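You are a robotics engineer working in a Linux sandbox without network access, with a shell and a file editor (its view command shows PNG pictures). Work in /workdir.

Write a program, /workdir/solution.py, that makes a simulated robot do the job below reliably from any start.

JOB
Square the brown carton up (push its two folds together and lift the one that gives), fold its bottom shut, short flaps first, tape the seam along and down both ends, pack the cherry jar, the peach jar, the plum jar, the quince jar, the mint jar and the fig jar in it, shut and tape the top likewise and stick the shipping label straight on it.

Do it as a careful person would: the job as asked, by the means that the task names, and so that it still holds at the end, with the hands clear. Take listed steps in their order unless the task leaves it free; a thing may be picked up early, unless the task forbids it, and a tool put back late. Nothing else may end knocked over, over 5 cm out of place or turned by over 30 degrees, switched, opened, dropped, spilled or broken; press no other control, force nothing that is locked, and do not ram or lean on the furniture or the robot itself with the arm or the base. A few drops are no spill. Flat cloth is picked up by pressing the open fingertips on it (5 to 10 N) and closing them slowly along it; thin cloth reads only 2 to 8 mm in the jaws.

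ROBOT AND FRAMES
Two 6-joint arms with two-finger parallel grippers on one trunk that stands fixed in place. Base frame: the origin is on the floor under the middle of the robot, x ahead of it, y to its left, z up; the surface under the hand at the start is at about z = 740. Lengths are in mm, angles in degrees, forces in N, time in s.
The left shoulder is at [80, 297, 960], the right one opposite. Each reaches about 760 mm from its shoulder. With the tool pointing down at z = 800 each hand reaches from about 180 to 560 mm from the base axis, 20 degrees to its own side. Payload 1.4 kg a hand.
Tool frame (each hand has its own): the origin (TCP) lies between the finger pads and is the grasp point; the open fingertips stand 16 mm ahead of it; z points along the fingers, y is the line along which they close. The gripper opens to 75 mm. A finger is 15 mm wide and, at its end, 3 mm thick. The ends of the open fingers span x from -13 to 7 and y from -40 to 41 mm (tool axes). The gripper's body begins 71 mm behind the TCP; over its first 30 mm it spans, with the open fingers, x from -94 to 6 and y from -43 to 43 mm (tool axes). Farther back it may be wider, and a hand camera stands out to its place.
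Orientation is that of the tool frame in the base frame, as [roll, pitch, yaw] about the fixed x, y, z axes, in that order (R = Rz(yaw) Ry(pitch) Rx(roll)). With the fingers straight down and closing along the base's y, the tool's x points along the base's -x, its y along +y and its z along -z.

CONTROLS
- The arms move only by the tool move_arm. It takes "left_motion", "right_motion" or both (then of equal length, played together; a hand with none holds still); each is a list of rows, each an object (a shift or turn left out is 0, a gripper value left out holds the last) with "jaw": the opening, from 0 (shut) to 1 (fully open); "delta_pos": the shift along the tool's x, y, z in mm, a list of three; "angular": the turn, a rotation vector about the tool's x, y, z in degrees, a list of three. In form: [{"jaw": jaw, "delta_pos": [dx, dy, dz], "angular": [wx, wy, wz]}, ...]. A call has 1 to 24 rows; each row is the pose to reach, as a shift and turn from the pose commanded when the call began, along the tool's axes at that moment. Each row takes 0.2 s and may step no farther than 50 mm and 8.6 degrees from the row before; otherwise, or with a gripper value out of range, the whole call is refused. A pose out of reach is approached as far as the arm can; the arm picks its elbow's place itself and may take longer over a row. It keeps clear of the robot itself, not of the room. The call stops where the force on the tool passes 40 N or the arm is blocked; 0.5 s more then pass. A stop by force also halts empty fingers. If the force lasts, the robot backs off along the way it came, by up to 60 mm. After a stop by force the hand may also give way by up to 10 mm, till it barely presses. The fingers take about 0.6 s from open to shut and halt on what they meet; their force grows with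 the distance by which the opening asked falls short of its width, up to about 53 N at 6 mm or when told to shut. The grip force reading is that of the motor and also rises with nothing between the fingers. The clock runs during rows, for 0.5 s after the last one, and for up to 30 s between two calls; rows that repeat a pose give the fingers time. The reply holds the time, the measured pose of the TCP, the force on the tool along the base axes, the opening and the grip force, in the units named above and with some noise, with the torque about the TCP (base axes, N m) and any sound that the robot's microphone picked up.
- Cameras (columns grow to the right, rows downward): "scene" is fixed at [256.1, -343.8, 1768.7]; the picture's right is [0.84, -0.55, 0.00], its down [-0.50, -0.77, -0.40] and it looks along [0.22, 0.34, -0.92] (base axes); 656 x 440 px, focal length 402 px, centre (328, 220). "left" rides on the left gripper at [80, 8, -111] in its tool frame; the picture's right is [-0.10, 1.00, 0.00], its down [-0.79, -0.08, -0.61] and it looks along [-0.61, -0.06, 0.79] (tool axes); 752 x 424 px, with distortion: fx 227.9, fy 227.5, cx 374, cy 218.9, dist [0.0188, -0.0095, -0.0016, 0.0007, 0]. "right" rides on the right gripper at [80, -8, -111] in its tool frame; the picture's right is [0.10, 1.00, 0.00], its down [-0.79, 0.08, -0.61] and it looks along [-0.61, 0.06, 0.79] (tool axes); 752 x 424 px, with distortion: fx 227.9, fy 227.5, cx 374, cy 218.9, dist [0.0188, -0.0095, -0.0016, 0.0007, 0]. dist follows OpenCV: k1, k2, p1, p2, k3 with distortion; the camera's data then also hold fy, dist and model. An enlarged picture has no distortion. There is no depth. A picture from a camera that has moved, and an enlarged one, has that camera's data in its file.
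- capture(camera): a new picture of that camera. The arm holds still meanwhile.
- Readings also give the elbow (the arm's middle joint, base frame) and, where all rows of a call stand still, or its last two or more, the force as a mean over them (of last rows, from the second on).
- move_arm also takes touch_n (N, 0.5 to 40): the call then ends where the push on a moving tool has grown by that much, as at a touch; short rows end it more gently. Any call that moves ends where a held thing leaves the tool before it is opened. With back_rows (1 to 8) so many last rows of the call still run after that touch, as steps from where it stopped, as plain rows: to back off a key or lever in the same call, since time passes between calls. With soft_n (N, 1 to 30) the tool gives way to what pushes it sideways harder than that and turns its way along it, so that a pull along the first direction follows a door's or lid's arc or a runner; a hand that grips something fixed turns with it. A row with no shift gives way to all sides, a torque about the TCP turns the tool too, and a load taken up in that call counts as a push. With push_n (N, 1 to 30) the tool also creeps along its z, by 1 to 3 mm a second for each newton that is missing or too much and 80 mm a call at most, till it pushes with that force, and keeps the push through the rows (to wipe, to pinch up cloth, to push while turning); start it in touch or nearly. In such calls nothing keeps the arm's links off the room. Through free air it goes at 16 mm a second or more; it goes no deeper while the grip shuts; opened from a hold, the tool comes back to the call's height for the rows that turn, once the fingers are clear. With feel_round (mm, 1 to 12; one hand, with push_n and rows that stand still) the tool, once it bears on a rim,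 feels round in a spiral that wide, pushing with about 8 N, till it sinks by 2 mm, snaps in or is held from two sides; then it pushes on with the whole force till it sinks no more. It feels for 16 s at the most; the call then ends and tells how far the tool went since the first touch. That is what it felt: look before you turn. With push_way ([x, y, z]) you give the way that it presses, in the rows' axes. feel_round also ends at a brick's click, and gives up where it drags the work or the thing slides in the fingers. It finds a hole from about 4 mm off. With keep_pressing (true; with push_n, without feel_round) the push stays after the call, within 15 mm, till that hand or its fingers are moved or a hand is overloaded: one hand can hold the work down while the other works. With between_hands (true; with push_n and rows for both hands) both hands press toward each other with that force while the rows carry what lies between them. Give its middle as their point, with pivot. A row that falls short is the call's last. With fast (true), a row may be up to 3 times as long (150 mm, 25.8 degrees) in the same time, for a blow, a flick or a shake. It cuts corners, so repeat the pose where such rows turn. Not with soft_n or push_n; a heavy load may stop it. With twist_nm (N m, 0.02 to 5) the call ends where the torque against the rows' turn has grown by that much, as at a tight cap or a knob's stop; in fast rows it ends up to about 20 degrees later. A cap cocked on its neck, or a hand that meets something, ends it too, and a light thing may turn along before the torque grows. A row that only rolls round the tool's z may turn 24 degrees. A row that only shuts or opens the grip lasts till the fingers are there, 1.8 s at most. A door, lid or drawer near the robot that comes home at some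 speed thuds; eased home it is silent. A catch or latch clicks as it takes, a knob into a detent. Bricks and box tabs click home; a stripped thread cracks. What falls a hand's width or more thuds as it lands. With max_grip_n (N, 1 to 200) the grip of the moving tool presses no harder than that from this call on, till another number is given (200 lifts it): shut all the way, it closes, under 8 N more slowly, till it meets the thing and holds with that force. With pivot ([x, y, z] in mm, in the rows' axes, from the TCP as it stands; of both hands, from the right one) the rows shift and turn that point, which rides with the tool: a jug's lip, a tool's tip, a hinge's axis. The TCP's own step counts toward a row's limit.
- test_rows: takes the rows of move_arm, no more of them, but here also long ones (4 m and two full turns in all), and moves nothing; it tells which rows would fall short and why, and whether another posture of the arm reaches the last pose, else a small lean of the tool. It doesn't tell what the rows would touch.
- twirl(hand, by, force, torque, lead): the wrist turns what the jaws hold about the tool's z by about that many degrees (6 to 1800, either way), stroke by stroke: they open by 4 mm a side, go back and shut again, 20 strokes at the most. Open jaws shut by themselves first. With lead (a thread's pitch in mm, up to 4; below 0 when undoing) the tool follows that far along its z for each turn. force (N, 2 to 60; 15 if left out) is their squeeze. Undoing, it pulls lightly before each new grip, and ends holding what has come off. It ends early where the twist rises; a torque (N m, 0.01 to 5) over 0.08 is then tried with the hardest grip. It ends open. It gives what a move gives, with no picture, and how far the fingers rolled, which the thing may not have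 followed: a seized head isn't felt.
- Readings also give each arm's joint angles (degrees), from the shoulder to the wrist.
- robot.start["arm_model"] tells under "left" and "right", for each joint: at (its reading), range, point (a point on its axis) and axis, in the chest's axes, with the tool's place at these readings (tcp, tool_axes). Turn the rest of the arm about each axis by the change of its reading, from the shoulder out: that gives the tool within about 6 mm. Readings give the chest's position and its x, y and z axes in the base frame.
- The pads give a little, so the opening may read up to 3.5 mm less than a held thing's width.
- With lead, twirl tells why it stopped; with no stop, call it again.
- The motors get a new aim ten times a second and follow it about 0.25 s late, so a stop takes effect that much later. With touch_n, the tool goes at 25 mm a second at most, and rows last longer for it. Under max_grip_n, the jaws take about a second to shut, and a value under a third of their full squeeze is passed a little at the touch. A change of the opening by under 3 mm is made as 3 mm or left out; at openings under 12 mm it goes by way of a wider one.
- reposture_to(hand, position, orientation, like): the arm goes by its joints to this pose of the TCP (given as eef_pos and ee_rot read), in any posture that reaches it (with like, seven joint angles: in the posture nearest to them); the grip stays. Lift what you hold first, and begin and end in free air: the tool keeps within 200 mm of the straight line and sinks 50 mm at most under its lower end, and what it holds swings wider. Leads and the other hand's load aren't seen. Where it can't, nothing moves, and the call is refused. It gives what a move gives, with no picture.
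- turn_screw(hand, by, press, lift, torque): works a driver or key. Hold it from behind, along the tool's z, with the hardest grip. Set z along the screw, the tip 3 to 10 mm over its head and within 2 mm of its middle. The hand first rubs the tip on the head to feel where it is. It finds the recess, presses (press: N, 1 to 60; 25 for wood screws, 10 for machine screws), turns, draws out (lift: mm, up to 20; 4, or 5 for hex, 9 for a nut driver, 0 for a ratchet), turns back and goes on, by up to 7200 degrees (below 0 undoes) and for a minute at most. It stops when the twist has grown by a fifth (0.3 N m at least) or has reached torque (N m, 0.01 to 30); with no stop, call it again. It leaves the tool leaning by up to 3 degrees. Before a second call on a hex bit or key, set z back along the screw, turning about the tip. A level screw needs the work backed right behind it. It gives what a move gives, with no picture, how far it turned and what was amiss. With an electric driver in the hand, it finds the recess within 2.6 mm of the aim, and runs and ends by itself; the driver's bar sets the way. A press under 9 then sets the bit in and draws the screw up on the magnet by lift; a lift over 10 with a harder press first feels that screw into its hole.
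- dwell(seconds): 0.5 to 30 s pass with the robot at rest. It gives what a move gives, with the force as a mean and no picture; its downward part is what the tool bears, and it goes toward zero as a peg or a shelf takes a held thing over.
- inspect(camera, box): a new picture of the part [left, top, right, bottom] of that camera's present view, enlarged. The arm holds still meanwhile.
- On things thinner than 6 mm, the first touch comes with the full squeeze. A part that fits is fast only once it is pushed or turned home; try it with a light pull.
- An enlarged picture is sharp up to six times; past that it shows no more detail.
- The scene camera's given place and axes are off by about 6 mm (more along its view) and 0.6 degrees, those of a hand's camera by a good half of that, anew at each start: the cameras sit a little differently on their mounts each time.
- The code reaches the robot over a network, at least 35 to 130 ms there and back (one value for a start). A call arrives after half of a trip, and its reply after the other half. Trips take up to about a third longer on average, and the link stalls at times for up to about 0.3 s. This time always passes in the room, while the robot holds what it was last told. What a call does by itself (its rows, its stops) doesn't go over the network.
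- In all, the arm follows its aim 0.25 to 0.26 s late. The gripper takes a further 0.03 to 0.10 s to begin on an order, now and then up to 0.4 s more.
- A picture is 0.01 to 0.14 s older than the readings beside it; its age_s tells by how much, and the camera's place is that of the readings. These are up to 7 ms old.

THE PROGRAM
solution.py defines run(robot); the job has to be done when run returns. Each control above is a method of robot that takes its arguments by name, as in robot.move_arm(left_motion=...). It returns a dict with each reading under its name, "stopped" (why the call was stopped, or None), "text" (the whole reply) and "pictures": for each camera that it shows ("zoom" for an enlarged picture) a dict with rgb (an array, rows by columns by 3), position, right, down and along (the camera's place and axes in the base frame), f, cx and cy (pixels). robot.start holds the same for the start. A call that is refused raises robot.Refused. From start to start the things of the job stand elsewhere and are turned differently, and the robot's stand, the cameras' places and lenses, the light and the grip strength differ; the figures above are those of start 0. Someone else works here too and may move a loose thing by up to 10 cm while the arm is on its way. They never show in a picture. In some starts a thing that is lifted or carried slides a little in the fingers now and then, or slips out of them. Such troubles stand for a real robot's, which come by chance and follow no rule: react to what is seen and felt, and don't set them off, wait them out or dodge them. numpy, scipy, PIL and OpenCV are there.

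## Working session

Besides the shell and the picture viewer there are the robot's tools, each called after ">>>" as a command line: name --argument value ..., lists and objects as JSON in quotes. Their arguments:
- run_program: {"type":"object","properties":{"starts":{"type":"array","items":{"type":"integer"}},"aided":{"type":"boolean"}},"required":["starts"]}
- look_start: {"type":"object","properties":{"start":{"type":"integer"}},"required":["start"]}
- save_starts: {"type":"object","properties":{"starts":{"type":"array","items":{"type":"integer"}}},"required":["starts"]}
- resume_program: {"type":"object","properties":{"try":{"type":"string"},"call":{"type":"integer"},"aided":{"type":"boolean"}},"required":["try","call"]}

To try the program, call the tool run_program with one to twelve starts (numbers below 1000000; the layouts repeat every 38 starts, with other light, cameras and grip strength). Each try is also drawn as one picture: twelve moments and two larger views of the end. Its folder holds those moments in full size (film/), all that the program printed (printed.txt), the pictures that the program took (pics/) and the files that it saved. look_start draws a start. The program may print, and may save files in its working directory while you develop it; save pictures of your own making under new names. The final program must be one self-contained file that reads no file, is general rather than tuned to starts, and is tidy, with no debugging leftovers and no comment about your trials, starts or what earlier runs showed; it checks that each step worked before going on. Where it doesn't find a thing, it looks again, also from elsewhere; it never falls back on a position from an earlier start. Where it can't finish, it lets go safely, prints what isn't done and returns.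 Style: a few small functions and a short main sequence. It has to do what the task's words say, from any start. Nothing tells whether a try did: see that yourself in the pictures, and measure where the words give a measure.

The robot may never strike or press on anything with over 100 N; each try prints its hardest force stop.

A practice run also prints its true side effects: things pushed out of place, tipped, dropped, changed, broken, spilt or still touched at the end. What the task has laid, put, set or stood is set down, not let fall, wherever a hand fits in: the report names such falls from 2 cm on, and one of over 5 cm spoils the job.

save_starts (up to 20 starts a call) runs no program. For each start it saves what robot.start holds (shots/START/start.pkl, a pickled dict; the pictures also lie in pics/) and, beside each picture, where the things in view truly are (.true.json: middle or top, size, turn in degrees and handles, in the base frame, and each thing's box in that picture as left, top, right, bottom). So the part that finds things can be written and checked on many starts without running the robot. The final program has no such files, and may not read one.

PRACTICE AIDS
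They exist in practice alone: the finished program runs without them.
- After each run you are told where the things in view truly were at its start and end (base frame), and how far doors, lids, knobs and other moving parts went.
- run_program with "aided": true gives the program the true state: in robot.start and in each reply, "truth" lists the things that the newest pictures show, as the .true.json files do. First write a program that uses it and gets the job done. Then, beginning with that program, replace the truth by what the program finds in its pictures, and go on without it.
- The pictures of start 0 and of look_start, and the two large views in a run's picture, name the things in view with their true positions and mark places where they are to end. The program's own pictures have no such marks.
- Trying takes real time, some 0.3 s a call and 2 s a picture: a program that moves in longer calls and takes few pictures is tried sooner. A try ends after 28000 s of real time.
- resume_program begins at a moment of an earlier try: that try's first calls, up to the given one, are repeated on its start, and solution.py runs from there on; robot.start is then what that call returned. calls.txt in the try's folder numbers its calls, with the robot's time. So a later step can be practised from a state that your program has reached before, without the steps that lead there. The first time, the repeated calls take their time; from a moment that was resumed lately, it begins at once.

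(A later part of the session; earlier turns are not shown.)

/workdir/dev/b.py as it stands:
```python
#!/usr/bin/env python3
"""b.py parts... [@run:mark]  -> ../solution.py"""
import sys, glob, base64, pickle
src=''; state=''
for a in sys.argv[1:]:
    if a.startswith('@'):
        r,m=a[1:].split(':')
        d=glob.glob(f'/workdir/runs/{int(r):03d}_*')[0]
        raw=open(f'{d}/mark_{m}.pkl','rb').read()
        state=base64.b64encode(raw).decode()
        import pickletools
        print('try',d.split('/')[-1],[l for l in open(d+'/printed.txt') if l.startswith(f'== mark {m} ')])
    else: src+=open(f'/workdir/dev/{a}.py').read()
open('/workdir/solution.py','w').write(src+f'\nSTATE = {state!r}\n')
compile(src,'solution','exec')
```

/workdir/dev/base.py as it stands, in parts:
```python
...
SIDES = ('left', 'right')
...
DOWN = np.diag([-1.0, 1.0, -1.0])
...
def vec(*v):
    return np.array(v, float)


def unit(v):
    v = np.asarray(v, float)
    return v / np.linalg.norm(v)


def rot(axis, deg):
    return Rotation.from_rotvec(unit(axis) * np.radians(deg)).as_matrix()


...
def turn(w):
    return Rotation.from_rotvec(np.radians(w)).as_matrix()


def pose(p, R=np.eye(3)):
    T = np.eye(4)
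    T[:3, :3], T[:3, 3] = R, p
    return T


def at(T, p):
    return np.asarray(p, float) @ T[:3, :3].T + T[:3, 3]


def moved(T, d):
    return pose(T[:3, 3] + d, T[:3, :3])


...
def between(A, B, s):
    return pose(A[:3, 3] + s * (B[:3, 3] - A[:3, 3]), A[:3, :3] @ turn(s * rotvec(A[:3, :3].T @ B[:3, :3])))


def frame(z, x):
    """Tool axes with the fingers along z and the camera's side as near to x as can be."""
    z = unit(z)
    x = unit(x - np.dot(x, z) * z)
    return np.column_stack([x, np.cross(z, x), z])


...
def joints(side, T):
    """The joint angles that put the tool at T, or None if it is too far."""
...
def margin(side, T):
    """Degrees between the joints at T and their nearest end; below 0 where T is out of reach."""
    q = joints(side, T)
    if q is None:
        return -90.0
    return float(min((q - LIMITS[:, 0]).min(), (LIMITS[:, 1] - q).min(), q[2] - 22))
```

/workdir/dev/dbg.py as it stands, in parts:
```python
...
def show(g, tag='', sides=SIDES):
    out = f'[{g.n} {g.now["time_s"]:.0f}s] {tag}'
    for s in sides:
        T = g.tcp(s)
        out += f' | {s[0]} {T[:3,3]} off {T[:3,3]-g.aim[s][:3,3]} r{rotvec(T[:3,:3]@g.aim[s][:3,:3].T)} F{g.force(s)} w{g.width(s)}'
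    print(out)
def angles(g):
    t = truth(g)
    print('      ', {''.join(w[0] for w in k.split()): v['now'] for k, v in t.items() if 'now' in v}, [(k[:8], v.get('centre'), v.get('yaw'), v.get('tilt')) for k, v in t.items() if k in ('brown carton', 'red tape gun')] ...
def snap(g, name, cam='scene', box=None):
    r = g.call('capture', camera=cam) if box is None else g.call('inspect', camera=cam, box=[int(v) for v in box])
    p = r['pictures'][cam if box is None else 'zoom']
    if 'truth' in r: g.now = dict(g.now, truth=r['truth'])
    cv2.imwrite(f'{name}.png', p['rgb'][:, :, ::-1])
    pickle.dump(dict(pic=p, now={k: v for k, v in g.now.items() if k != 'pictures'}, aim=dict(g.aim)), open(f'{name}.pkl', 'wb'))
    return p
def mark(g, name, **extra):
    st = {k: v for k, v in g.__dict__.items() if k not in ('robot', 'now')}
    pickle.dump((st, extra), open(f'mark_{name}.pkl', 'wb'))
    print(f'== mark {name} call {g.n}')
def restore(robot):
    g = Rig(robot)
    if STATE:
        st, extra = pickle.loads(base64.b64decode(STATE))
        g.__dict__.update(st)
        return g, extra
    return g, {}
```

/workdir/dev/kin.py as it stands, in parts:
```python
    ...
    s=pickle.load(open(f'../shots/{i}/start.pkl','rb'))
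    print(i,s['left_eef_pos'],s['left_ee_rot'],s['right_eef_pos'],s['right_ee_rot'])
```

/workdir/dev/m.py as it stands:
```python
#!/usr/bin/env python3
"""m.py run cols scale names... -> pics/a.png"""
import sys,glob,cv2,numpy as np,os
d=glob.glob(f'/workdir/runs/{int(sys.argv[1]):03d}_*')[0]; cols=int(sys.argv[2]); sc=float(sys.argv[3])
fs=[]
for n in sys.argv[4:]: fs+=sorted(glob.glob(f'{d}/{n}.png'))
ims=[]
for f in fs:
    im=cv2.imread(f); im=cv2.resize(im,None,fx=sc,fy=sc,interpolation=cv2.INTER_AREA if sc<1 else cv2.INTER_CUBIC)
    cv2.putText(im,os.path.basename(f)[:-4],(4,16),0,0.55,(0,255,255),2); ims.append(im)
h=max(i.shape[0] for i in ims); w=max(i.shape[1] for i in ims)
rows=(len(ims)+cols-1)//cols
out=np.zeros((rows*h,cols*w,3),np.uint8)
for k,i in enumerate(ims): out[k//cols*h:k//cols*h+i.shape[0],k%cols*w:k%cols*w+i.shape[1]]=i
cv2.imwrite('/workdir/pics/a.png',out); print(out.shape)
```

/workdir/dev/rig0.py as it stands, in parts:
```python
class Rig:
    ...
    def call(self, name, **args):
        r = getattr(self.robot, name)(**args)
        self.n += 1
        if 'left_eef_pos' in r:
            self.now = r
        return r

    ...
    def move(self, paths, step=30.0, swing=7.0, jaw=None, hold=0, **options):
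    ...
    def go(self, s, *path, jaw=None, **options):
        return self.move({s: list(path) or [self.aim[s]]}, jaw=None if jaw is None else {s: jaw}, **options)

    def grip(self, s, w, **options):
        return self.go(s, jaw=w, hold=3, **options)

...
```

>>> run_program --starts '[37]' --aided true

```text
start 37: the program ran to its end; ended at 34 s after 26 calls; force stops 0; side effects: none; picture: runs/005_start37/film.png
truly, at the start (base frame, mm): brown carton middle [440.0, 110.0, 742.0], turned -90.0 degrees; cherry jar middle [634.0, 268.0, 770.0], turned 34.0 degrees; brown carton inside top [400.0, 110.0, 818.0], turned -90.0 degrees; peach jar middle [479.0, 336.0, 770.0], turned -90.0 degrees; plum jar middle [425.0, 478.0, 770.0], turned -170.0 degrees; quince jar middle [345.0, 316.0, 770.0], turned 68.0 degrees; mint jar middle [628.0, 180.0, 770.0], turned 109.0 degrees; fig jar middle [629.0, 368.0, 770.0], turned 34.0 degrees; shipping label middle [525.0, -390.0, 815.0], turned -90.0 degrees; brown carton back bottom flap middle [356.0, -40.0, 751.0], turned to 0.0 degrees (shut 90.0, open 0.0); brown carton right bottom flap middle [360.0, -75.0, 744.0], turned to -0.0 degrees (shut 90.0, open 0.0); brown carton left bottom flap middle [360.0, 145.0, 748.0], turned to 0.0 degrees (shut 90.0, open 0.0); brown carton front bottom flap middle [356.0, 110.0, 742.0], turned to 0.0 degrees (shut 90.0, open 0.0); brown carton back wall middle [440.0, -40.0, 751.0], turned to 178.0 degrees (shut 90.0, open 0.0); brown carton right wall middle [440.0, -75.0, 744.0], turned to 2.0 degrees (shut 90.0, open 0.0); brown carton left wall middle [440.0, 145.0, 748.0], turned to 2.0 degrees (shut 90.0, open 0.0)
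truly, at the end (base frame, mm): brown carton middle [440.0, 110.0, 742.0], turned -90.0 degrees; cherry jar middle [634.0, 268.0, 770.0], turned 34.0 degrees; brown carton inside top [400.0, 110.0, 818.0], turned -90.0 degrees; peach jar middle [479.0, 336.0, 770.0], turned -90.0 degrees; plum jar middle [425.0, 478.0, 770.0], turned -170.0 degrees; quince jar middle [345.0, 316.0, 770.0], turned 68.0 degrees; mint jar middle [628.0, 180.0, 770.0], turned 109.0 degrees; fig jar middle [629.0, 368.0, 770.0], turned 34.0 degrees; shipping label middle [525.0, -390.0, 815.0], turned -90.0 degrees; brown carton left wall middle [440.0, 145.0, 748.0], turned to 2.0 degrees (shut 90.0, open 0.0); brown carton left top flap middle [520.0, 145.0, 748.0], turned to 0.0 degrees (shut 90.0, open 0.0); brown carton left bottom flap middle [360.0, 145.0, 748.0], turned to 0.0 degrees (shut 90.0, open 0.0); brown carton front top flap middle [524.0, 110.0, 742.0], turned to 0.0 degrees (shut 90.0, open 0.0); brown carton front bottom flap middle [356.0, 110.0, 742.0], turned to 0.0 degrees (shut 90.0, open 0.0); brown carton right wall middle [440.0, -75.0, 744.0], turned to 2.0 degrees (shut 90.0, open 0.0); brown carton back wall middle [440.0, -40.0, 751.0], turned to 178.0 degrees (shut 90.0, open 0.0)
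truly, parts that move: brown carton back bottom flap turns from 90 (shut) to 0 (open) degrees: 0 at the start, 0 to 0 on the way, 0 at the end; brown carton right bottom flap turns from 90 (shut) to 0 (open) degrees: -0 at the start, -0 to -0 on the way, -0 at the end; brown carton left bottom flap turns from 90 (shut) to 0 (open) degrees: 0 at the start, 0 to 0 on the way, 0 at the end; brown carton front bottom flap turns from 90 (shut) to 0 (open) degrees: 0 at the start, 0 to 0 on the way, 0 at the end; brown carton back wall turns from 90 (shut) to 0 (open) degrees: 178 at the start, 178 to 178 on the way, 178 at the end; brown carton right wall turns from 90 (shut) to 0 (open) degrees: 2 at the start, 2 to 2 on the way, 2 at the end; brown carton left wall turns from 90 (shut) to 0 (open) degrees: 2 at the start, 2 to 2 on the way, 2 at the end; brown carton left top flap turns from 90 (shut) to 0 (open) degrees: 0 at the start, 0 to 0 on the way, 0 at the end
1 10s] 10 | l [439.7 228.4 770.2] off [-0.8  0.2  0.3] r[ 0.  -0.  -0.4] F[ 0.6 -0.2 -1.3] w0.0 | r [ 434.5 -137.8  814.1] off [-0.6  0.  -3.9] r[-0.3 -0.7  0.5] F[ 2.  -0.5 -3.7] w0.0
       {'lw': 2.0, 'rw': 2.0, 'bw': 178.0, 'ltf': 0.0, 'rbf': -0.0, 'lbf': 0.0} [('brown ca', [440.0, 110.0, 742.0], -90.0, 0), ('red tape', [448.0, -249.0, 769.0], 8.0, 0)]
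[13 12s] 20 | l [439.7 228.4 770.2] off [-0.8  0.2  0.3] r[ 0.  -0.  -0.4] F[ 0.7  0.8 -1.1] w0.0 | r [ 435.3 -130.9  835.9] off [ 0.2  0.2 -5.6] r[-0.4 -0.6  0.5] F[ 0.9 -0.8 -4.4] w0.0
       {'lw': 2.0, 'rw': 2.0, 'ltf': 0.0, 'lbf': 0.0, 'bw': 178.0, 'rbf': -0.0} [('brown ca', [440.0, 110.0, 742.0], -90.0, 0), ('red tape', [448.0, -249.0, 769.0], 8.0, 0)]
[15 14s] 40 | l [439.8 228.4 770.3] off [-0.7  0.2  0.4] r[ 0.  -0.  -0.4] F[ 0.5 -0.2 -0.9] w0.0 | r [ 433.7 -104.5  876.8] off [-1.4  0.5 -3.5] r[-0.4 -0.7  0.6] F[ 1.5 -0.3 -3.5] w0.0
       {'lw': 2.0, 'ltf': 0.0, 'lbf': 0.0, 'rw': 2.0, 'bw': 178.0, 'fbf': 0.0, 'rbf': -0.0} [('brown ca', [440.0, 110.0, 742.0], -90.0, 0)]
[17 16s] 60 | l [439.9 228.3 770.4] off [-0.6  0.1  0.5] r[ 0.  -0.  -0.4] F[ 1.   0.6 -0.6] w0.0 | r [434.2 -63.9 902.4] off [-0.9  1.2 -2.7] r[-0.3 -0.9  0.6] F[-6.9 -2.2 -1. ] w0.0
       {'lw': 2.0, 'ltf': 0.0, 'lbf': 0.0, 'bw': 178.0, 'fbf': 0.0, 'rw': 2.0, 'bbf': 0.0} [('brown ca', [440.0, 110.0, 742.0], -90.0, 0)]
[19 18s] 80 | l [439.9 228.3 770.4] off [-0.6  0.1  0.5] r[-0.  -0.1 -0.4] F[ 2.2  0.3 -1.5] w0.0 | r [434.8 -14.5 912.9] off [-0.3  1.6 -1.1] r[-0.2 -1.1  0.7] F[-9.5 -4.2 -1.1] w0.0
       {'lw': 2.0, 'ltf': 0.0, 'lbf': 0.0, 'fbf': 0.0, 'bw': 178.0, 'rw': 2.0, 'bbf': 0.0} [('brown ca', [440.0, 110.0, 742.0], -90.0, 0)]
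[21 20s] 90 | l [440.  228.1 770.5] off [-0.5 -0.1  0.6] r[-0.  -0.1 -0.4] F[ 0.7  0.2 -0.2] w0.0 | r [431.8  11.3 909.5] off [-3.3  1.4 -3. ] r[-0.6 -0.4  0.9] F[-9.  -3.4 -0.3] w0.0
       {'lw': 2.0, 'ltf': 0.0, 'lbf': 0.0, 'fbf': 0.0, 'bw': 178.0, 'bbf': 0.0, 'rw': 2.0} [('brown ca', [440.0, 110.0, 742.0], -90.0, 0)]
== mark up call 22
[23 23s]  | l [440.1 228.1 770.6] off [-0.4 -0.1  0.7] r[-0.  -0.1 -0.4] F[ 1.  -0.2 -0.2] w0.0 | r [ 437.7 -109.6  906.8] off [ 2.6  0.5 -5.7] r[-1.5 -0.3 -0.4] F[10.   2.1 -1.1] w0.0
       {'lw': 2.0, 'ltf': 0.0, 'lbf': 0.0, 'fbf': 0.0, 'rw': 2.0, 'bw': 178.0, 'rbf': -0.0} [('brown ca', [440.0, 110.0, 742.0], -90.0, 0)]
       {'lw': 2.0, 'ltf': 0.0, 'lbf': 0.0, 'fbf': 0.0, 'rw': 2.0, 'bw': 178.0, 'rbf': -0.0} [('brown ca', [440.0, 110.0, 742.0], -90.0, 0)]
```

```bash
cd /workdir/dev; head -14 ../runs/005*/printed.txt | cut -c1-260;  ./m.py 5 3 0.8 a1 l1 r1
```

```text
[1 2s]  | l [440.2 245.2 900.3] off [0.2 0.2 0.3] r[ 1.4 -0.6  0.1] F[-6.8 -2.3 -0.7] w0.0 | r [ 441.8 -176.9  896.5] off [ 1.8 -1.9 -3.5] r[-0.9 -0.2 -0.5] F[-7.7 -0.2 -1.2] w0.0
       {'rw': 2.0, 'lw': 2.0, 'ltf': 0.0, 'bw': 178.0, 'lbf': 0.0, 'rbf': -0.0} [('brown ca', [440.0, 110.0, 742.0], -90.0, 0), ('red tape', [449.0, -246.0, 769.0], 10.0, 0)]
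[3 4s]  | l [438.2 244.3 784.4] off [-1.8  1.3  4.4] r[ 0.7  0.4 -0.2] F[ 0.2 -0.6  2.4] w0.0 | r [ 435.7 -172.4  790.1] off [-4.3  5.6 10.1] r[2.4 2.1 0.1] F[-6.8 -1.1 10.7] w0.0
   >> ["stopped in row 4 (left hand): the force on the tool changed by as much as was asked; the commanded pose now lies on the row's line, as far along as the tool got"]
   stopped: stopped in row 4 (left hand): the force on the tool changed by as much as was asked; the commanded pose now lies on the row's line, as far along as the tool got
[4 6s] touch | l [440.5 244.2 769.9] off [0. 0. 0.] r[0. 0. 0.] F[ 0.  -0.5 -2.9] w0.0 | r [ 435.5 -171.6  792.1] off [-4.5  6.4 12.1] r[ 3.1  2.4 -0.1] F[-0.7 -0.9  2.3] w0.0
   >> ["stopped in row 3 (right hand): the force on the tool changed by as much as was asked; the commanded pose now lies on the row's line, as far along as the tool got"]
   stopped: stopped in row 3 (right hand): the force on the tool changed by as much as was asked; the commanded pose now lies on the row's line, as far along as the tool got
[5 7s] touch | l [440.9 244.1 771.2] off [ 0.4 -0.1  1.3] r[-0.  -0.3  0. ] F[ 2.2  0.1 -0.3] w0.0 | r [ 435.1 -171.1  792.5] off [0. 0. 0.] r[0. 0. 0.] F[-2.7 -0.1 -0.6] w0.0
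       {'lw': 2.0, 'ltf': 0.0, 'lbf': 0.0, 'rbf': -0.0, 'bw': 178.0, 'bbf': 0.0} [('brown ca', [440.0, 110.0, 742.0], -90.0, 0), ('red tape', [448.0, -245.0, 772.0], 8.0, 8)]
== mark down call 8
[9 9s] in | l [439.4 228.6 770.1] off [-1.1  0.4  0.2] r[ 0.  -0.  -0.5] F[-0.4  0.3 -0.7] w0.0 | r [ 434.9 -147.8  791.8] off [-0.2 -1.7 -0.7] r[-0.3 -0.3  0.7] F[ 0.9 -0.4 -0.5] w0.0
       {'rw': 2.0, 'lw': 2.0, 'rbf': -0.0, 'bw': 178.0, 'ltf': 0.0, 'lbf': 0.0} [('brown ca', [440.0, 110.0, 742.0], -90.0, 0), ('red tape', [448.0, -249.0, 769.0], 8.0, 0)]
[11 10s] 10 | l [439.7 228.4 770.2] off [-0.8  0.2  0.3] r[ 0.  -0.  -0.4] F[ 0.6 -0.2 -1.3] w0.0 | r [ 434.5 -137.8  814.1] off [-0.6  0.  -3.9] r[-0.3 -0.7  0.5] F[ 2.  -0.5 -3.7] w0.0
(352, 1806, 3)
```

View /workdir/pics/a.png

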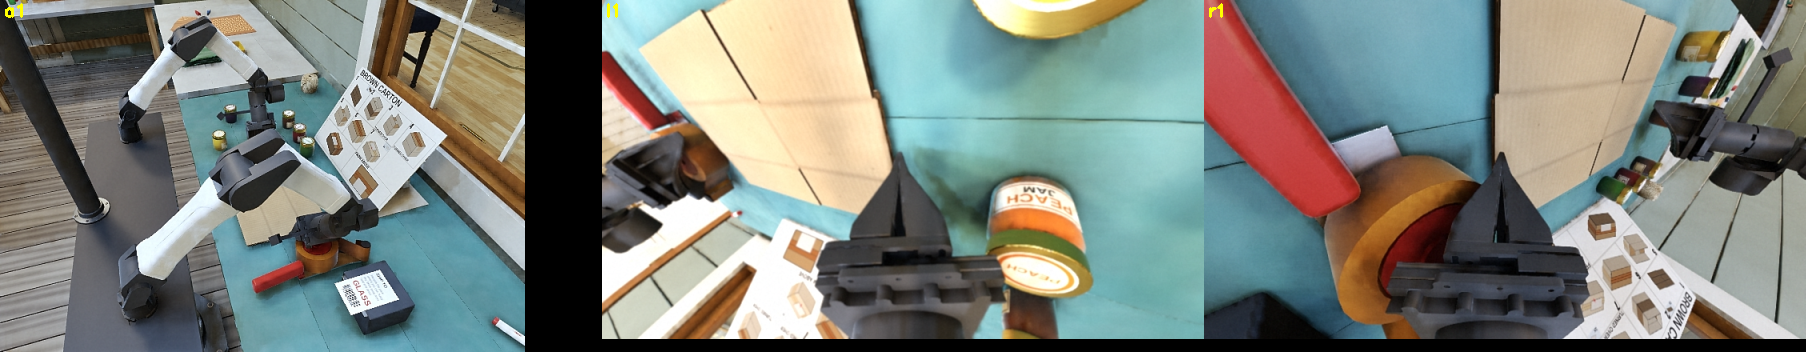

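```bash
cd /workdir/dev; cat >> dbg.py <<'E'
import builtins
_log = []
def print(*a):
    _log.append(' '.join(str(x) for x in a))
    with open('log.txt', 'a') as f: f.write(_log[-1] + '\n')
def proj(p, P):
    d = np.asarray(P, float) - p['position']
    return np.stack([p['cx'] + p['f'] * (d @ p['right']) / (d @ p['along']), p['cy'] + p['f'] * (d @ p['down']) / (d @ p['along'])], -1)
def snapat(g, name, P, r, sc=None):
    sc = sc or g.scene0
    u, v = proj(sc, P); h = r * sc['f'] / np.linalg.norm(P - sc['position'])
    return snap(g, name, 'scene', [max(0, u - 1.49 * h), max(0, v - h), min(655, u + 1.49 * h), min(439, v + h)])

E
sed -i "s/^    g = Rig(robot)$/    g = Rig(robot)\n    if not STATE: g.scene0 = {k: v for k, v in robot.start['pictures']['scene'].items() if k != 'rgb'}/" dbg.py
sed -i "s#d+'/printed.txt'#d+'/log.txt'#" b.py
cat > e3.py <<'E'
def run(robot):
    g, _ = restore(robot)
    L, R = SIDES
    a = g.scene0['along']
    P = vec(420,0,1000)
    v = unit(P-g.scene0['position'])
    g.go(L, pose((250,450,960),DOWN))
    z = unit(np.cross(v, X)); z*=np.sign(z[1])
    for k,x in enumerate((-v, np.cross(z,v)*np.sign(-np.cross(z,v)[0]))):
        T = pose(P, frame(z, x))
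        print(joints(R,T))
        if k==0: g.go(R, pose((420,-150,980), rot(X,40)@DOWN), pose(P,frame(z,-X)))
        g.go(R, T, jaw=75); show(g)
        snapat(g,f'o{k}',at(T,(0,0,-110)),140)
        g.grip(R,0)
        snapat(g,f'c{k}',at(T,(0,0,-110)),140)
E
./b.py base rig0 dbg e3
```

```text
(no output)
```

>>> run_program --starts '[29]' --aided true

```text
start 29: the program ran to its end; ended at 15 s after 10 calls; force stops 0; side effects: none; picture: runs/006_start29/film.png
truly, at the start (base frame, mm): brown carton middle [440.0, 110.0, 742.0], turned -90.0 degrees; cherry jar middle [270.0, 244.0, 770.0], turned 73.0 degrees; brown carton inside top [400.0, 110.0, 818.0], turned -90.0 degrees; peach jar middle [618.0, 376.0, 770.0], turned -163.0 degrees; plum jar middle [609.0, 80.0, 770.0], turned 8.0 degrees; quince jar middle [516.0, 495.0, 770.0], turned 133.0 degrees; mint jar middle [471.0, 282.0, 770.0], turned -102.0 degrees; fig jar middle [602.0, 466.0, 770.0], turned -133.0 degrees; shipping label middle [525.0, -390.0, 815.0], turned -90.0 degrees; brown carton left bottom flap middle [360.0, 145.0, 748.0], turned to 0.0 degrees (shut 90.0, open 0.0); brown carton front bottom flap middle [356.0, 110.0, 742.0], turned to 0.0 degrees (shut 90.0, open 0.0); red tape gun middle [449.0, -246.0, 769.0], turned 10.0 degrees; brown carton left wall middle [440.0, 145.0, 748.0], turned to 2.0 degrees (shut 90.0, open 0.0); label feeder middle [551.0, -390.0, 777.0], turned -90.0 degrees; brown carton left top flap middle [520.0, 145.0, 748.0], turned to 0.0 degrees (shut 90.0, open 0.0); brown carton front top flap middle [524.0, 110.0, 742.0], turned to 0.0 degrees (shut 90.0, open 0.0)
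truly, at the end (base frame, mm): brown carton middle [440.0, 110.0, 742.0], turned -90.0 degrees; cherry jar middle [270.0, 244.0, 770.0], turned 73.0 degrees; brown carton inside top [400.0, 110.0, 818.0], turned -90.0 degrees; peach jar middle [618.0, 376.0, 770.0], turned -163.0 degrees; plum jar middle [609.0, 80.0, 770.0], turned 8.0 degrees; quince jar middle [516.0, 495.0, 770.0], turned 133.0 degrees; mint jar middle [471.0, 282.0, 770.0], turned -102.0 degrees; fig jar middle [602.0, 466.0, 770.0], turned -133.0 degrees; shipping label middle [525.0, -390.0, 815.0], turned -90.0 degrees; brown carton back wall middle [440.0, -40.0, 751.0], turned to 178.0 degrees (shut 90.0, open 0.0); brown carton back bottom flap middle [356.0, -40.0, 751.0], turned to 0.0 degrees (shut 90.0, open 0.0); brown carton back top flap middle [524.0, -40.0, 751.0], turned to 0.0 degrees (shut 90.0, open 0.0); brown carton front bottom flap middle [356.0, 110.0, 742.0], turned to 0.0 degrees (shut 90.0, open 0.0); brown carton left wall middle [440.0, 145.0, 748.0], turned to 2.0 degrees (shut 90.0, open 0.0); brown carton front top flap middle [524.0, 110.0, 742.0], turned to 0.0 degrees (shut 90.0, open 0.0); brown carton left bottom flap middle [360.0, 145.0, 748.0], turned to 0.0 degrees (shut 90.0, open 0.0)
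truly, parts that move: brown carton left bottom flap turns from 90 (shut) to 0 (open) degrees: 0 at the start, 0 to 0 on the way, 0 at the end; brown carton front bottom flap turns from 90 (shut) to 0 (open) degrees: 0 at the start, 0 to 0 on the way, 0 at the end; brown carton left wall turns from 90 (shut) to 0 (open) degrees: 2 at the start, 2 to 2 on the way, 2 at the end; brown carton left top flap turns from 90 (shut) to 0 (open) degrees: 0 at the start, 0 to 0 on the way, 0 at the end; brown carton front top flap turns from 90 (shut) to 0 (open) degrees: 0 at the start, 0 to 0 on the way, 0 at the end; brown carton right bottom flap turns from 90 (shut) to 0 (open) degrees: -0 at the start, -0 to -0 on the way, -0 at the end; brown carton right wall turns from 90 (shut) to 0 (open) degrees: 2 at the start, 2 to 2 on the way, 2 at the end; brown carton back bottom flap turns from 90 (shut) to 0 (open) degrees: 0 at the start, 0 to 0 on the way, 0 at the end
```

```bash
cd /workdir/dev; cat ../runs/006*/log.txt; cat > t2.py <<'E'
from base import *
import pickle,glob
d=glob.glob('../runs/006*')[0]
ims=[]
for n in ('o0','c0','o1','c1'):
    D=pickle.load(open(f'{d}/{n}.pkl','rb')); p=D['pic']; now=D['now']
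    T=pose(now['right_eef_pos'],Rotation.from_euler('xyz',now['right_ee_rot'],degrees=True).as_matrix())
    zz,uu=np.meshgrid(np.arange(-260,40,1/3),np.arange(-110,110,1/3))
    P=np.stack([uu*(n[1]=='1')-25*(n[1]=='0'),uu*(n[1]=='0'),zz],-1)
    dd=at(T,P)-p['position']
    u=p['cx']+p['f']*(dd@p['right'])/(dd@p['along']);v=p['cy']+p['f']*(dd@p['down'])/(dd@p['along'])
    im=cv2.remap(p['rgb'][:,:,::-1].copy(),u.astype('f4'),v.astype('f4'),cv2.INTER_CUBIC)
    im=(255*(im/255.)**0.6).astype('u1')
    for z in range(-260,40,20):
        cv2.line(im,((z+260)*3,0),((z+260)*3,660),(0,255,255) if z else (0,0,255),1); cv2.putText(im,str(z),((z+260)*3,12),0,.4,(0,0,0))
    for y in range(-100,110,20):
        cv2.line(im,(0,(y+110)*3),(900,(y+110)*3),(0,255,255) if y else (0,0,255),1); cv2.putText(im,str(y),(0,(y+110)*3),0,.4,(0,0,255))
    ims.append(im)
cv2.imwrite('../pics/a.png',np.vstack([np.hstack(ims[:2]),np.hstack(ims[2:])]))
E
python3 t2.py
```

```text
[ 19.4  35.7 121.1 -61.   19.5 152.2]
   !! margin right -34.2 [ 19.  36. 121. -61.  19. 152.]
   >> ['right hand out of reach, approached as far as the arm can: row 7 (row 7: joint 6 at its end (1 is at the shoulder); short by 2.0 mm and 8.0 degrees)']
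[3 8s]  | l [248.8 450.1 960.3] off [-1.2  0.1  0.3] r[ 0.4  0.1 -0. ] F[-2.1 -3.1 -1.8] w75.0 | r [424.6  -2.1 996. ] off [ 4.6 -2.1 -4. ] r[ -2.3 -28.1   1.1] F[ 3.1  1.6 -4.4] w75.0
   !! margin right -34.2 [ 19.  36. 121. -61.  19. 152.]
[ 18.5  30.1 112.4 -46.4  18.6  61.9]
   !! margin right -27.2 [ 19.  36. 120. -60.  19. 145.]
[7 13s]  | l [249.  450.2 960.4] off [-1.   0.2  0.4] r[ 0.4 -0.  -0. ] F[-1.5 -1.7 -0.6] w75.0 | r [423.6  -3.7 995.2] off [ 3.6 -3.7 -4.8] r[ -2.1 -25.    1.6] F[ 6.9  2.2 -2.5] w75.0
```

View /workdir/pics/a.png

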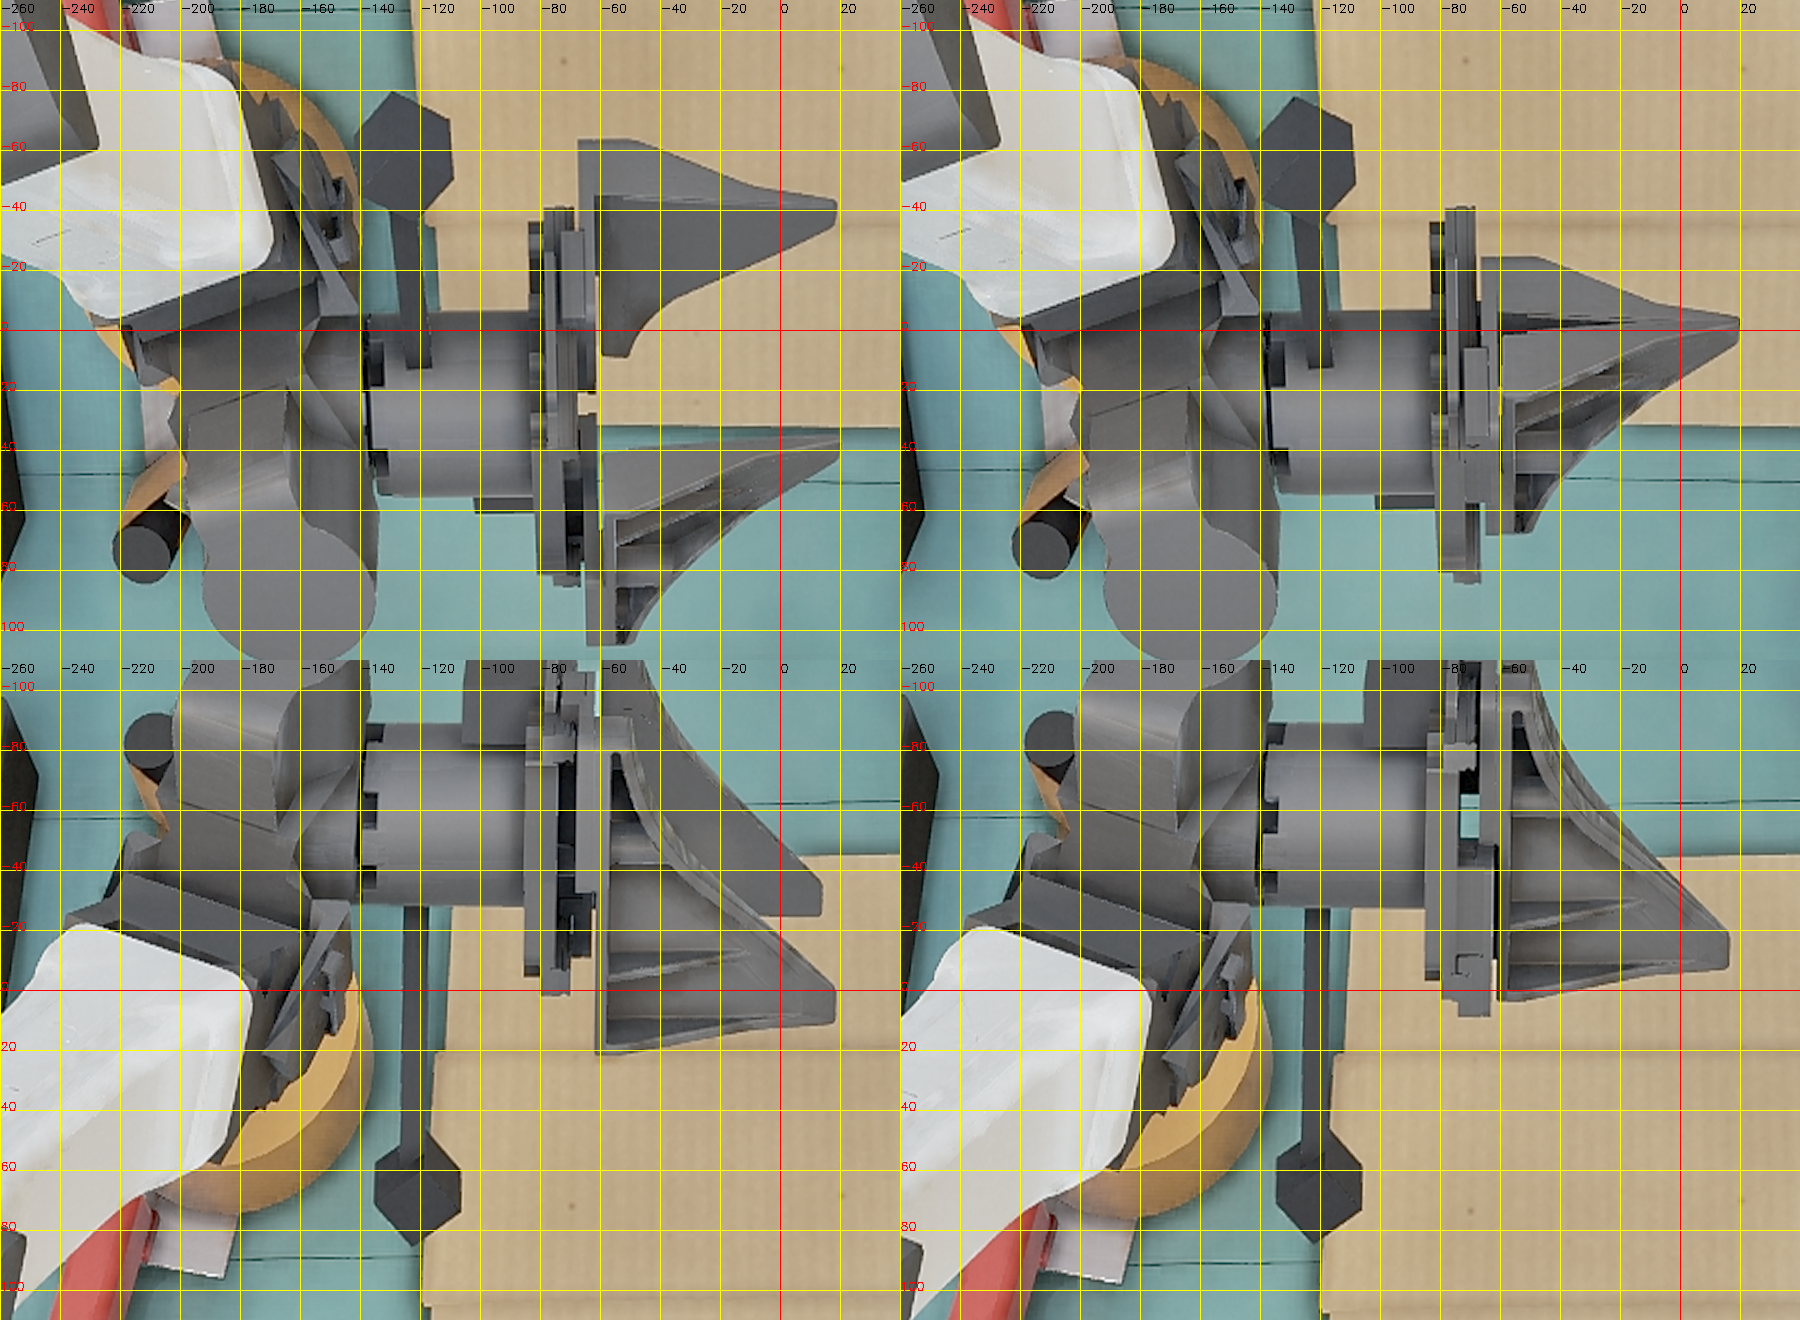

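```bash
cd /workdir/dev; cat > e2.py <<'E'
def run(robot):
    g, _ = restore(robot)
    L, R = SIDES
    RL = rot(X,-30)@DOWN; RR = rot(X,3)@DOWN
    g.move({L: pose((440,245,900),RL), R: pose((440,-168,900),RR)}, jaw={L:0,R:0}); show(g)
    g.move({L: pose((440,243,751),RL), R: pose((440,-166,753),RR)},step=15); show(g)
    snap(g,'a1'); angles(g)
    g.move({L: moved(g.aim[L],(0,-18,0)), R: moved(g.aim[R],(0,24,0))}, step=5); show(g,'in')
    snap(g,'a2'); angles(g);  snap(g,'l1',L); snap(g,'r1',R)
    p0 = g.aim[R][:3,3].copy()
    last=0
    for a in (10,20,40,60,80,90):
        path=[pose(p0+vec(0,150*(1-np.cos(np.radians(b)))+min(b,10)*0.4,150*np.sin(np.radians(b))*(1-0.1*b/90)),RR) for b in np.arange(last+2.5,a+.1,2.5)]
        last=a
        g.go(R,*path); show(g,a); snap(g,f'b{a}'); angles(g)
    mark(g,'up')
    g.go(R,moved(g.aim[R],(0,-120,0)),step=10); show(g); snap(g,'c0'); angles(g)
    g.call('dwell',seconds=10); snap(g,'c1'); angles(g)
E
./b.py base rig0 dbg e2
```

```text
(no output)
```

>>> run_program --starts '[37]' --aided true

```text
start 37: the program ran to its end; ended at 32 s after 23 calls; force stops 0; side effects: none; picture: runs/007_start37/film.png
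truly, at the start (base frame, mm): brown carton middle [440.0, 110.0, 742.0], turned -90.0 degrees; cherry jar middle [634.0, 268.0, 770.0], turned 34.0 degrees; brown carton inside top [400.0, 110.0, 818.0], turned -90.0 degrees; peach jar middle [479.0, 336.0, 770.0], turned -90.0 degrees; plum jar middle [425.0, 478.0, 770.0], turned -170.0 degrees; quince jar middle [345.0, 316.0, 770.0], turned 68.0 degrees; mint jar middle [628.0, 180.0, 770.0], turned 109.0 degrees; fig jar middle [629.0, 368.0, 770.0], turned 34.0 degrees; shipping label middle [525.0, -390.0, 815.0], turned -90.0 degrees; brown carton back bottom flap middle [356.0, -40.0, 751.0], turned to 0.0 degrees (shut 90.0, open 0.0); brown carton right bottom flap middle [360.0, -75.0, 744.0], turned to -0.0 degrees (shut 90.0, open 0.0); brown carton left bottom flap middle [360.0, 145.0, 748.0], turned to 0.0 degrees (shut 90.0, open 0.0); brown carton front bottom flap middle [356.0, 110.0, 742.0], turned to 0.0 degrees (shut 90.0, open 0.0); brown carton back wall middle [440.0, -40.0, 751.0], turned to 178.0 degrees (shut 90.0, open 0.0); brown carton right wall middle [440.0, -75.0, 744.0], turned to 2.0 degrees (shut 90.0, open 0.0); brown carton left wall middle [440.0, 145.0, 748.0], turned to 2.0 degrees (shut 90.0, open 0.0)
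truly, at the end (base frame, mm): brown carton middle [440.0, 119.0, 742.0], turned -89.0 degrees; cherry jar middle [634.0, 268.0, 770.0], turned 34.0 degrees; brown carton inside top [400.0, 118.0, 818.0], turned -89.0 degrees; peach jar middle [479.0, 336.0, 770.0], turned -90.0 degrees; plum jar middle [425.0, 478.0, 770.0], turned -170.0 degrees; quince jar middle [345.0, 316.0, 770.0], turned 68.0 degrees; mint jar middle [628.0, 180.0, 770.0], turned 109.0 degrees; fig jar middle [629.0, 368.0, 770.0], turned 34.0 degrees; shipping label middle [525.0, -390.0, 815.0], turned -90.0 degrees; brown carton left wall middle [439.0, 154.0, 748.0], turned to 2.0 degrees (shut 90.0, open 0.0); brown carton left top flap middle [519.0, 155.0, 748.0], turned to 0.0 degrees (shut 90.0, open 0.0); brown carton left bottom flap middle [359.0, 153.0, 748.0], turned to 0.0 degrees (shut 90.0, open 0.0); brown carton front top flap middle [523.0, 120.0, 742.0], turned to 0.0 degrees (shut 90.0, open 0.0); brown carton right wall middle [442.0, -67.0, 744.0], turned to 2.0 degrees (shut 90.0, open 0.0); brown carton front bottom flap middle [356.0, 117.0, 742.0], turned to 0.0 degrees (shut 90.0, open 0.0); red tape gun middle [449.0, -251.0, 769.0], turned 9.0 degrees
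truly, parts that move: brown carton back bottom flap turns from 90 (shut) to 0 (open) degrees: 0 at the start, 0 to 0 on the way, 0 at the end; brown carton right bottom flap turns from 90 (shut) to 0 (open) degrees: -0 at the start, -0 to -0 on the way, -0 at the end; brown carton left bottom flap turns from 90 (shut) to 0 (open) degrees: 0 at the start, 0 to 0 on the way, 0 at the end; brown carton front bottom flap turns from 90 (shut) to 0 (open) degrees: 0 at the start, 0 to 0 on the way, 0 at the end; brown carton back wall turns from 90 (shut) to 0 (open) degrees: 178 at the start, 178 to 178 on the way, 178 at the end; brown carton right wall turns from 90 (shut) to 0 (open) degrees: 2 at the start, 2 to 2 on the way, 2 at the end; brown carton left wall turns from 90 (shut) to 0 (open) degrees: 2 at the start, 2 to 2 on the way, 2 at the end; brown carton left top flap turns from 90 (shut) to 0 (open) degrees: 0 at the start, 0 to 0 on the way, 0 at the end
```

```bash
cd /workdir/dev; cut -c1-230 ../runs/007*/log.txt;  ./m.py 7 4 0.65 a2 l1 r1 b20 b60 b90 c0 c1
```

```text
[1 2s]  | l [440.8 244.5 900.3] off [ 0.8 -0.5  0.3] r[ 1.1 -0.6 -0.1] F[-8.  -2.9 -0.5] w0.0 | r [ 440.3 -168.5  898.7] off [ 0.3 -0.5 -1.3] r[-0.1 -0.4 -0.4] F[-9.3 -2.6 -1.8] w0.0
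[2 5s]  | l [439.1 243.4 753.5] off [-0.9  0.4  2.5] r[ 0.7  0.3 -0.3] F[-0.8  0.2  4.8] w0.0 | r [ 438.6 -161.2  755.8] off [-1.4  4.8  2.8] r[1.  0.5 0.3] F[-1.4  0.   8.3] w0.0
       {'lw': 2.0, 'rbf': -0.0, 'bw': 178.0, 'ltf': 0.0, 'lbf': 0.0, 'bbf': 0.0} [('brown ca', [440.0, 110.0, 742.0], -90.0, 0), ('red tape', [449.0, -251.0, 769.0], 9.0, 0)]
[4 7s] in | l [438.7 239.  753.4] off [-1.3 14.   2.4] r[ 3.   0.3 -1.2] F[ 3.1 12.4 11.9] w0.0 | r [ 437.8 -153.6  755.3] off [ -2.2 -11.6   2.3] r[-2.7  0.7  1.7] F[-6.2 -8.2  7.8] w0.0
       {'lw': 2.0, 'rbf': -0.0, 'bw': 178.0, 'ltf': 0.0, 'lbf': 0.0, 'bbf': 0.0} [('brown ca', [440.0, 110.0, 742.0], -90.0, 0), ('red tape', [449.0, -251.0, 769.0], 9.0, 0)]
[8 8s] 10 | l [438.6 238.9 753.4] off [-1.4 13.9  2.4] r[ 3.1  0.3 -1.1] F[ 3.5 12.1 11.2] w0.0 | r [ 442.1 -134.5  773.7] off [ 2.1  1.2 -5.1] r[0.1 0.  1. ] F[ 1.1 -0.4 -3.7] w0.0
       {'rw': 2.0, 'lw': 2.0, 'bw': 178.0, 'rtf': -0.0, 'rbf': -0.0, 'ltf': 0.0} [('brown ca', [440.0, 119.0, 742.0], -89.0, 0), ('red tape', [449.0, -251.0, 769.0], 9.0, 0)]
[10 10s] 20 | l [438.6 238.9 753.4] off [-1.4 13.9  2.4] r[ 3.2  0.3 -1.1] F[ 3.6 12.1 10.8] w0.0 | r [ 443.3 -128.3  798.7] off [ 3.3  0.7 -4.5] r[ 0.2 -0.1  0.9] F[ 1.3  0.3 -2.7] w0.0
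       {'rw': 2.0, 'lw': 2.0, 'bw': 178.0, 'rtf': -0.0, 'rbf': -0.0, 'ltf': 0.0} [('brown ca', [440.0, 119.0, 742.0], -89.0, 0), ('red tape', [449.0, -251.0, 769.0], 9.0, 0)]
[12 12s] 40 | l [438.6 238.9 753.4] off [-1.4 13.9  2.4] r[ 3.2  0.3 -1.1] F[ 3.1 11.7 11.7] w0.0 | r [ 443.6 -101.7  843.9] off [ 3.6  1.2 -1.2] r[ 0.4 -0.5  1. ] F[-6.1 -3.6 -0.3] w0.0
       {'lw': 2.0, 'rw': 2.0, 'ltf': 0.0, 'bw': 178.0, 'lbf': 0.0, 'rtf': -0.0, 'rbf': -0.0, 'btf': 0.0} [('brown ca', [440.0, 119.0, 742.0], -89.0, 0)]
[14 14s] 60 | l [438.6 239.  753.4] off [-1.4 14.   2.4] r[ 3.2  0.3 -1.1] F[ 2.6 11.8 11.2] w0.0 | r [443.6 -61.9 873.9] off [ 3.6  1.1 -0.3] r[ 0.7 -0.7  1. ] F[-9.  -5.3 -1.5] w0.0
       {'lw': 2.0, 'ltf': 0.0, 'lbf': 0.0, 'bw': 178.0, 'rw': 2.0, 'rtf': -0.0, 'btf': 0.0, 'rbf': -0.0} [('brown ca', [440.0, 119.0, 742.0], -89.0, 0)]
[16 17s] 80 | l [438.6 239.  753.4] off [-1.4 14.   2.4] r[ 3.3  0.3 -1.1] F[ 2.1 12.8 11.7] w0.0 | r [462.4   2.6 888. ] off [22.4 16.6  0.4] r[ 4.2 -5.8  1.1] F[-10.   -6.3  -3.7] w0.0
       {'lw': 2.0, 'ltf': 0.0, 'lbf': 0.0, 'bw': 178.0, 'btf': 0.0, 'rw': 2.0, 'fbf': 0.0} [('brown ca', [440.0, 119.0, 742.0], -89.0, 0)]
   !! margin right -90.0 None
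   >> ['right hand out of reach, approached as far as the arm can: row 2 (row 2: joint 4 at its end (1 is at the shoulder); short by 6.0 mm and 0.0 degrees)']
[18 18s] 90 | l [438.6 239.  753.4] off [-1.4 14.   2.4] r[ 3.3  0.3 -1.1] F[ 1.6 10.3 12.3] w0.0 | r [477.3  20.9 886.6] off [37.3  8.9 -1.4] r[ 6.8 -9.5  1. ] F[-9.4 -7.5 -4.9] w0.0
       {'lw': 2.0, 'ltf': 0.0, 'lbf': 0.0, 'bw': 178.0, 'btf': 0.0, 'rw': 2.0, 'fbf': 0.0} [('brown ca', [440.0, 119.0, 742.0], -89.0, 0)]
== mark up call 19
   !! margin right -90.0 None
[20 21s]  | l [438.6 239.  753.4] off [-1.4 14.   2.4] r[ 3.3  0.3 -1.1] F[ 3.  12.8 12.7] w0.0 | r [ 438.6 -125.4  885.4] off [ -1.4 -17.4  -2.6] r[ 0.1  0.3 -0.1] F[ 8.4  3.8 -0.2] w0.0
       {'lw': 2.0, 'ltf': 0.0, 'lbf': 0.0, 'rw': 2.0, 'fbf': 0.0, 'bw': 178.0, 'rbf': -0.0} [('brown ca', [440.0, 119.0, 742.0], -89.0, 0), ('red tape', [449.0, -251.0, 769.0], 9.0, 0)]
       {'lw': 2.0, 'ltf': 0.0, 'lbf': 0.0, 'rw': 2.0, 'fbf': 0.0, 'bw': 178.0, 'rbf': -0.0} [('brown ca', [440.0, 119.0, 742.0], -89.0, 0), ('red tape', [449.0, -251.0, 769.0], 9.0, 0)]
(572, 1956, 3)
```

View /workdir/pics/a.png

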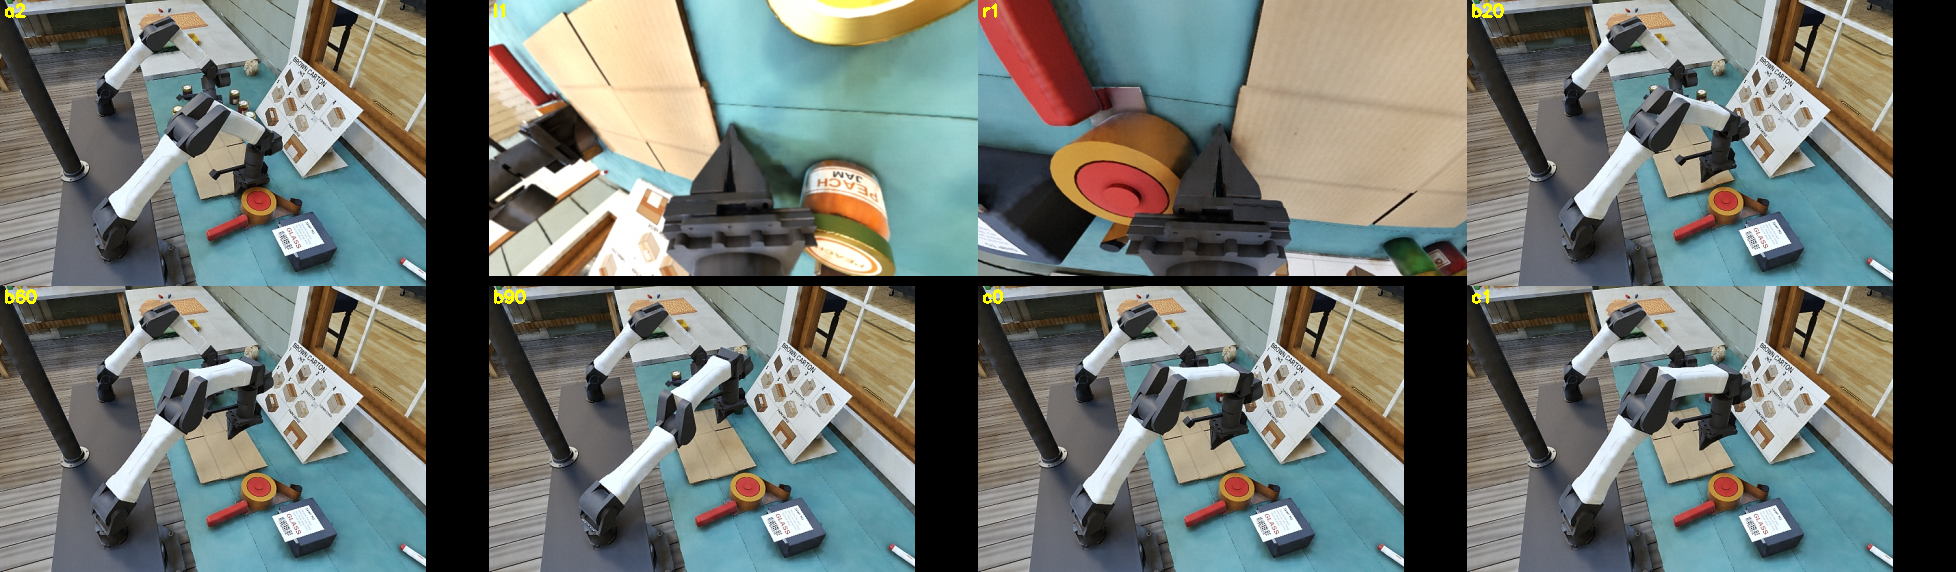

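```bash
cd /workdir/dev; cat > e4.py <<'E'
def okpath(s, A, B):
    return all(margin(s, between(A, B, t)) > 4 and min(at(between(A,B,t),[(0,0,16),(-95,60,-55),(-95,-60,-55),(95,0,-125),(-44,0,-200)])[:,2])>835 for t in np.linspace(0, 1, 12))
def run(robot):
    g, _ = restore(robot)
    rng = np.random.default_rng(1)
    park = {'left': pose((200,520,960),DOWN), 'right': pose((200,-520,960),DOWN)}
    g.move(park)
    C = vec(440,35,745)
    snap(g,'scene')
    for s in SIDES:
        sg = 1 if s=='left' else -1
        k=0
        while k<22:
            p = vec(rng.uniform(250,520), sg*rng.uniform(-50,350), rng.uniform(870,1020))
            R = turn(rng.normal(size=3)*35)@DOWN
            T = pose(p,R)
            c = at(T,(80,0,-111)); a = R@vec(-.61,0,.79); dn = R@vec(-.79,0,-.61); rt = R[:,1]
            d = C-c
            if d@a<=0 or abs(d@rt/(d@a))>0.7 or not -0.5<d@dn/(d@a)<0.05 or np.linalg.norm(d)<270: continue
            if not okpath(s,g.aim[s],T): continue
            g.go(s,T,jaw=0,step=45,swing=8); show(g,k,[s]); snap(g,f'{s}{k:02d}',s); k+=1
        for _ in range(3000):
            M = pose(vec(rng.uniform(250,420), sg*rng.uniform(150,450), rng.uniform(900,1020)), turn(rng.normal(size=3)*20)@DOWN)
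            if okpath(s,g.aim[s],M) and okpath(s,M,park[s]): break
        g.go(s,M,park[s],step=45,swing=8)
E
./b.py base rig0 dbg e4
```

```text
(no output)
```

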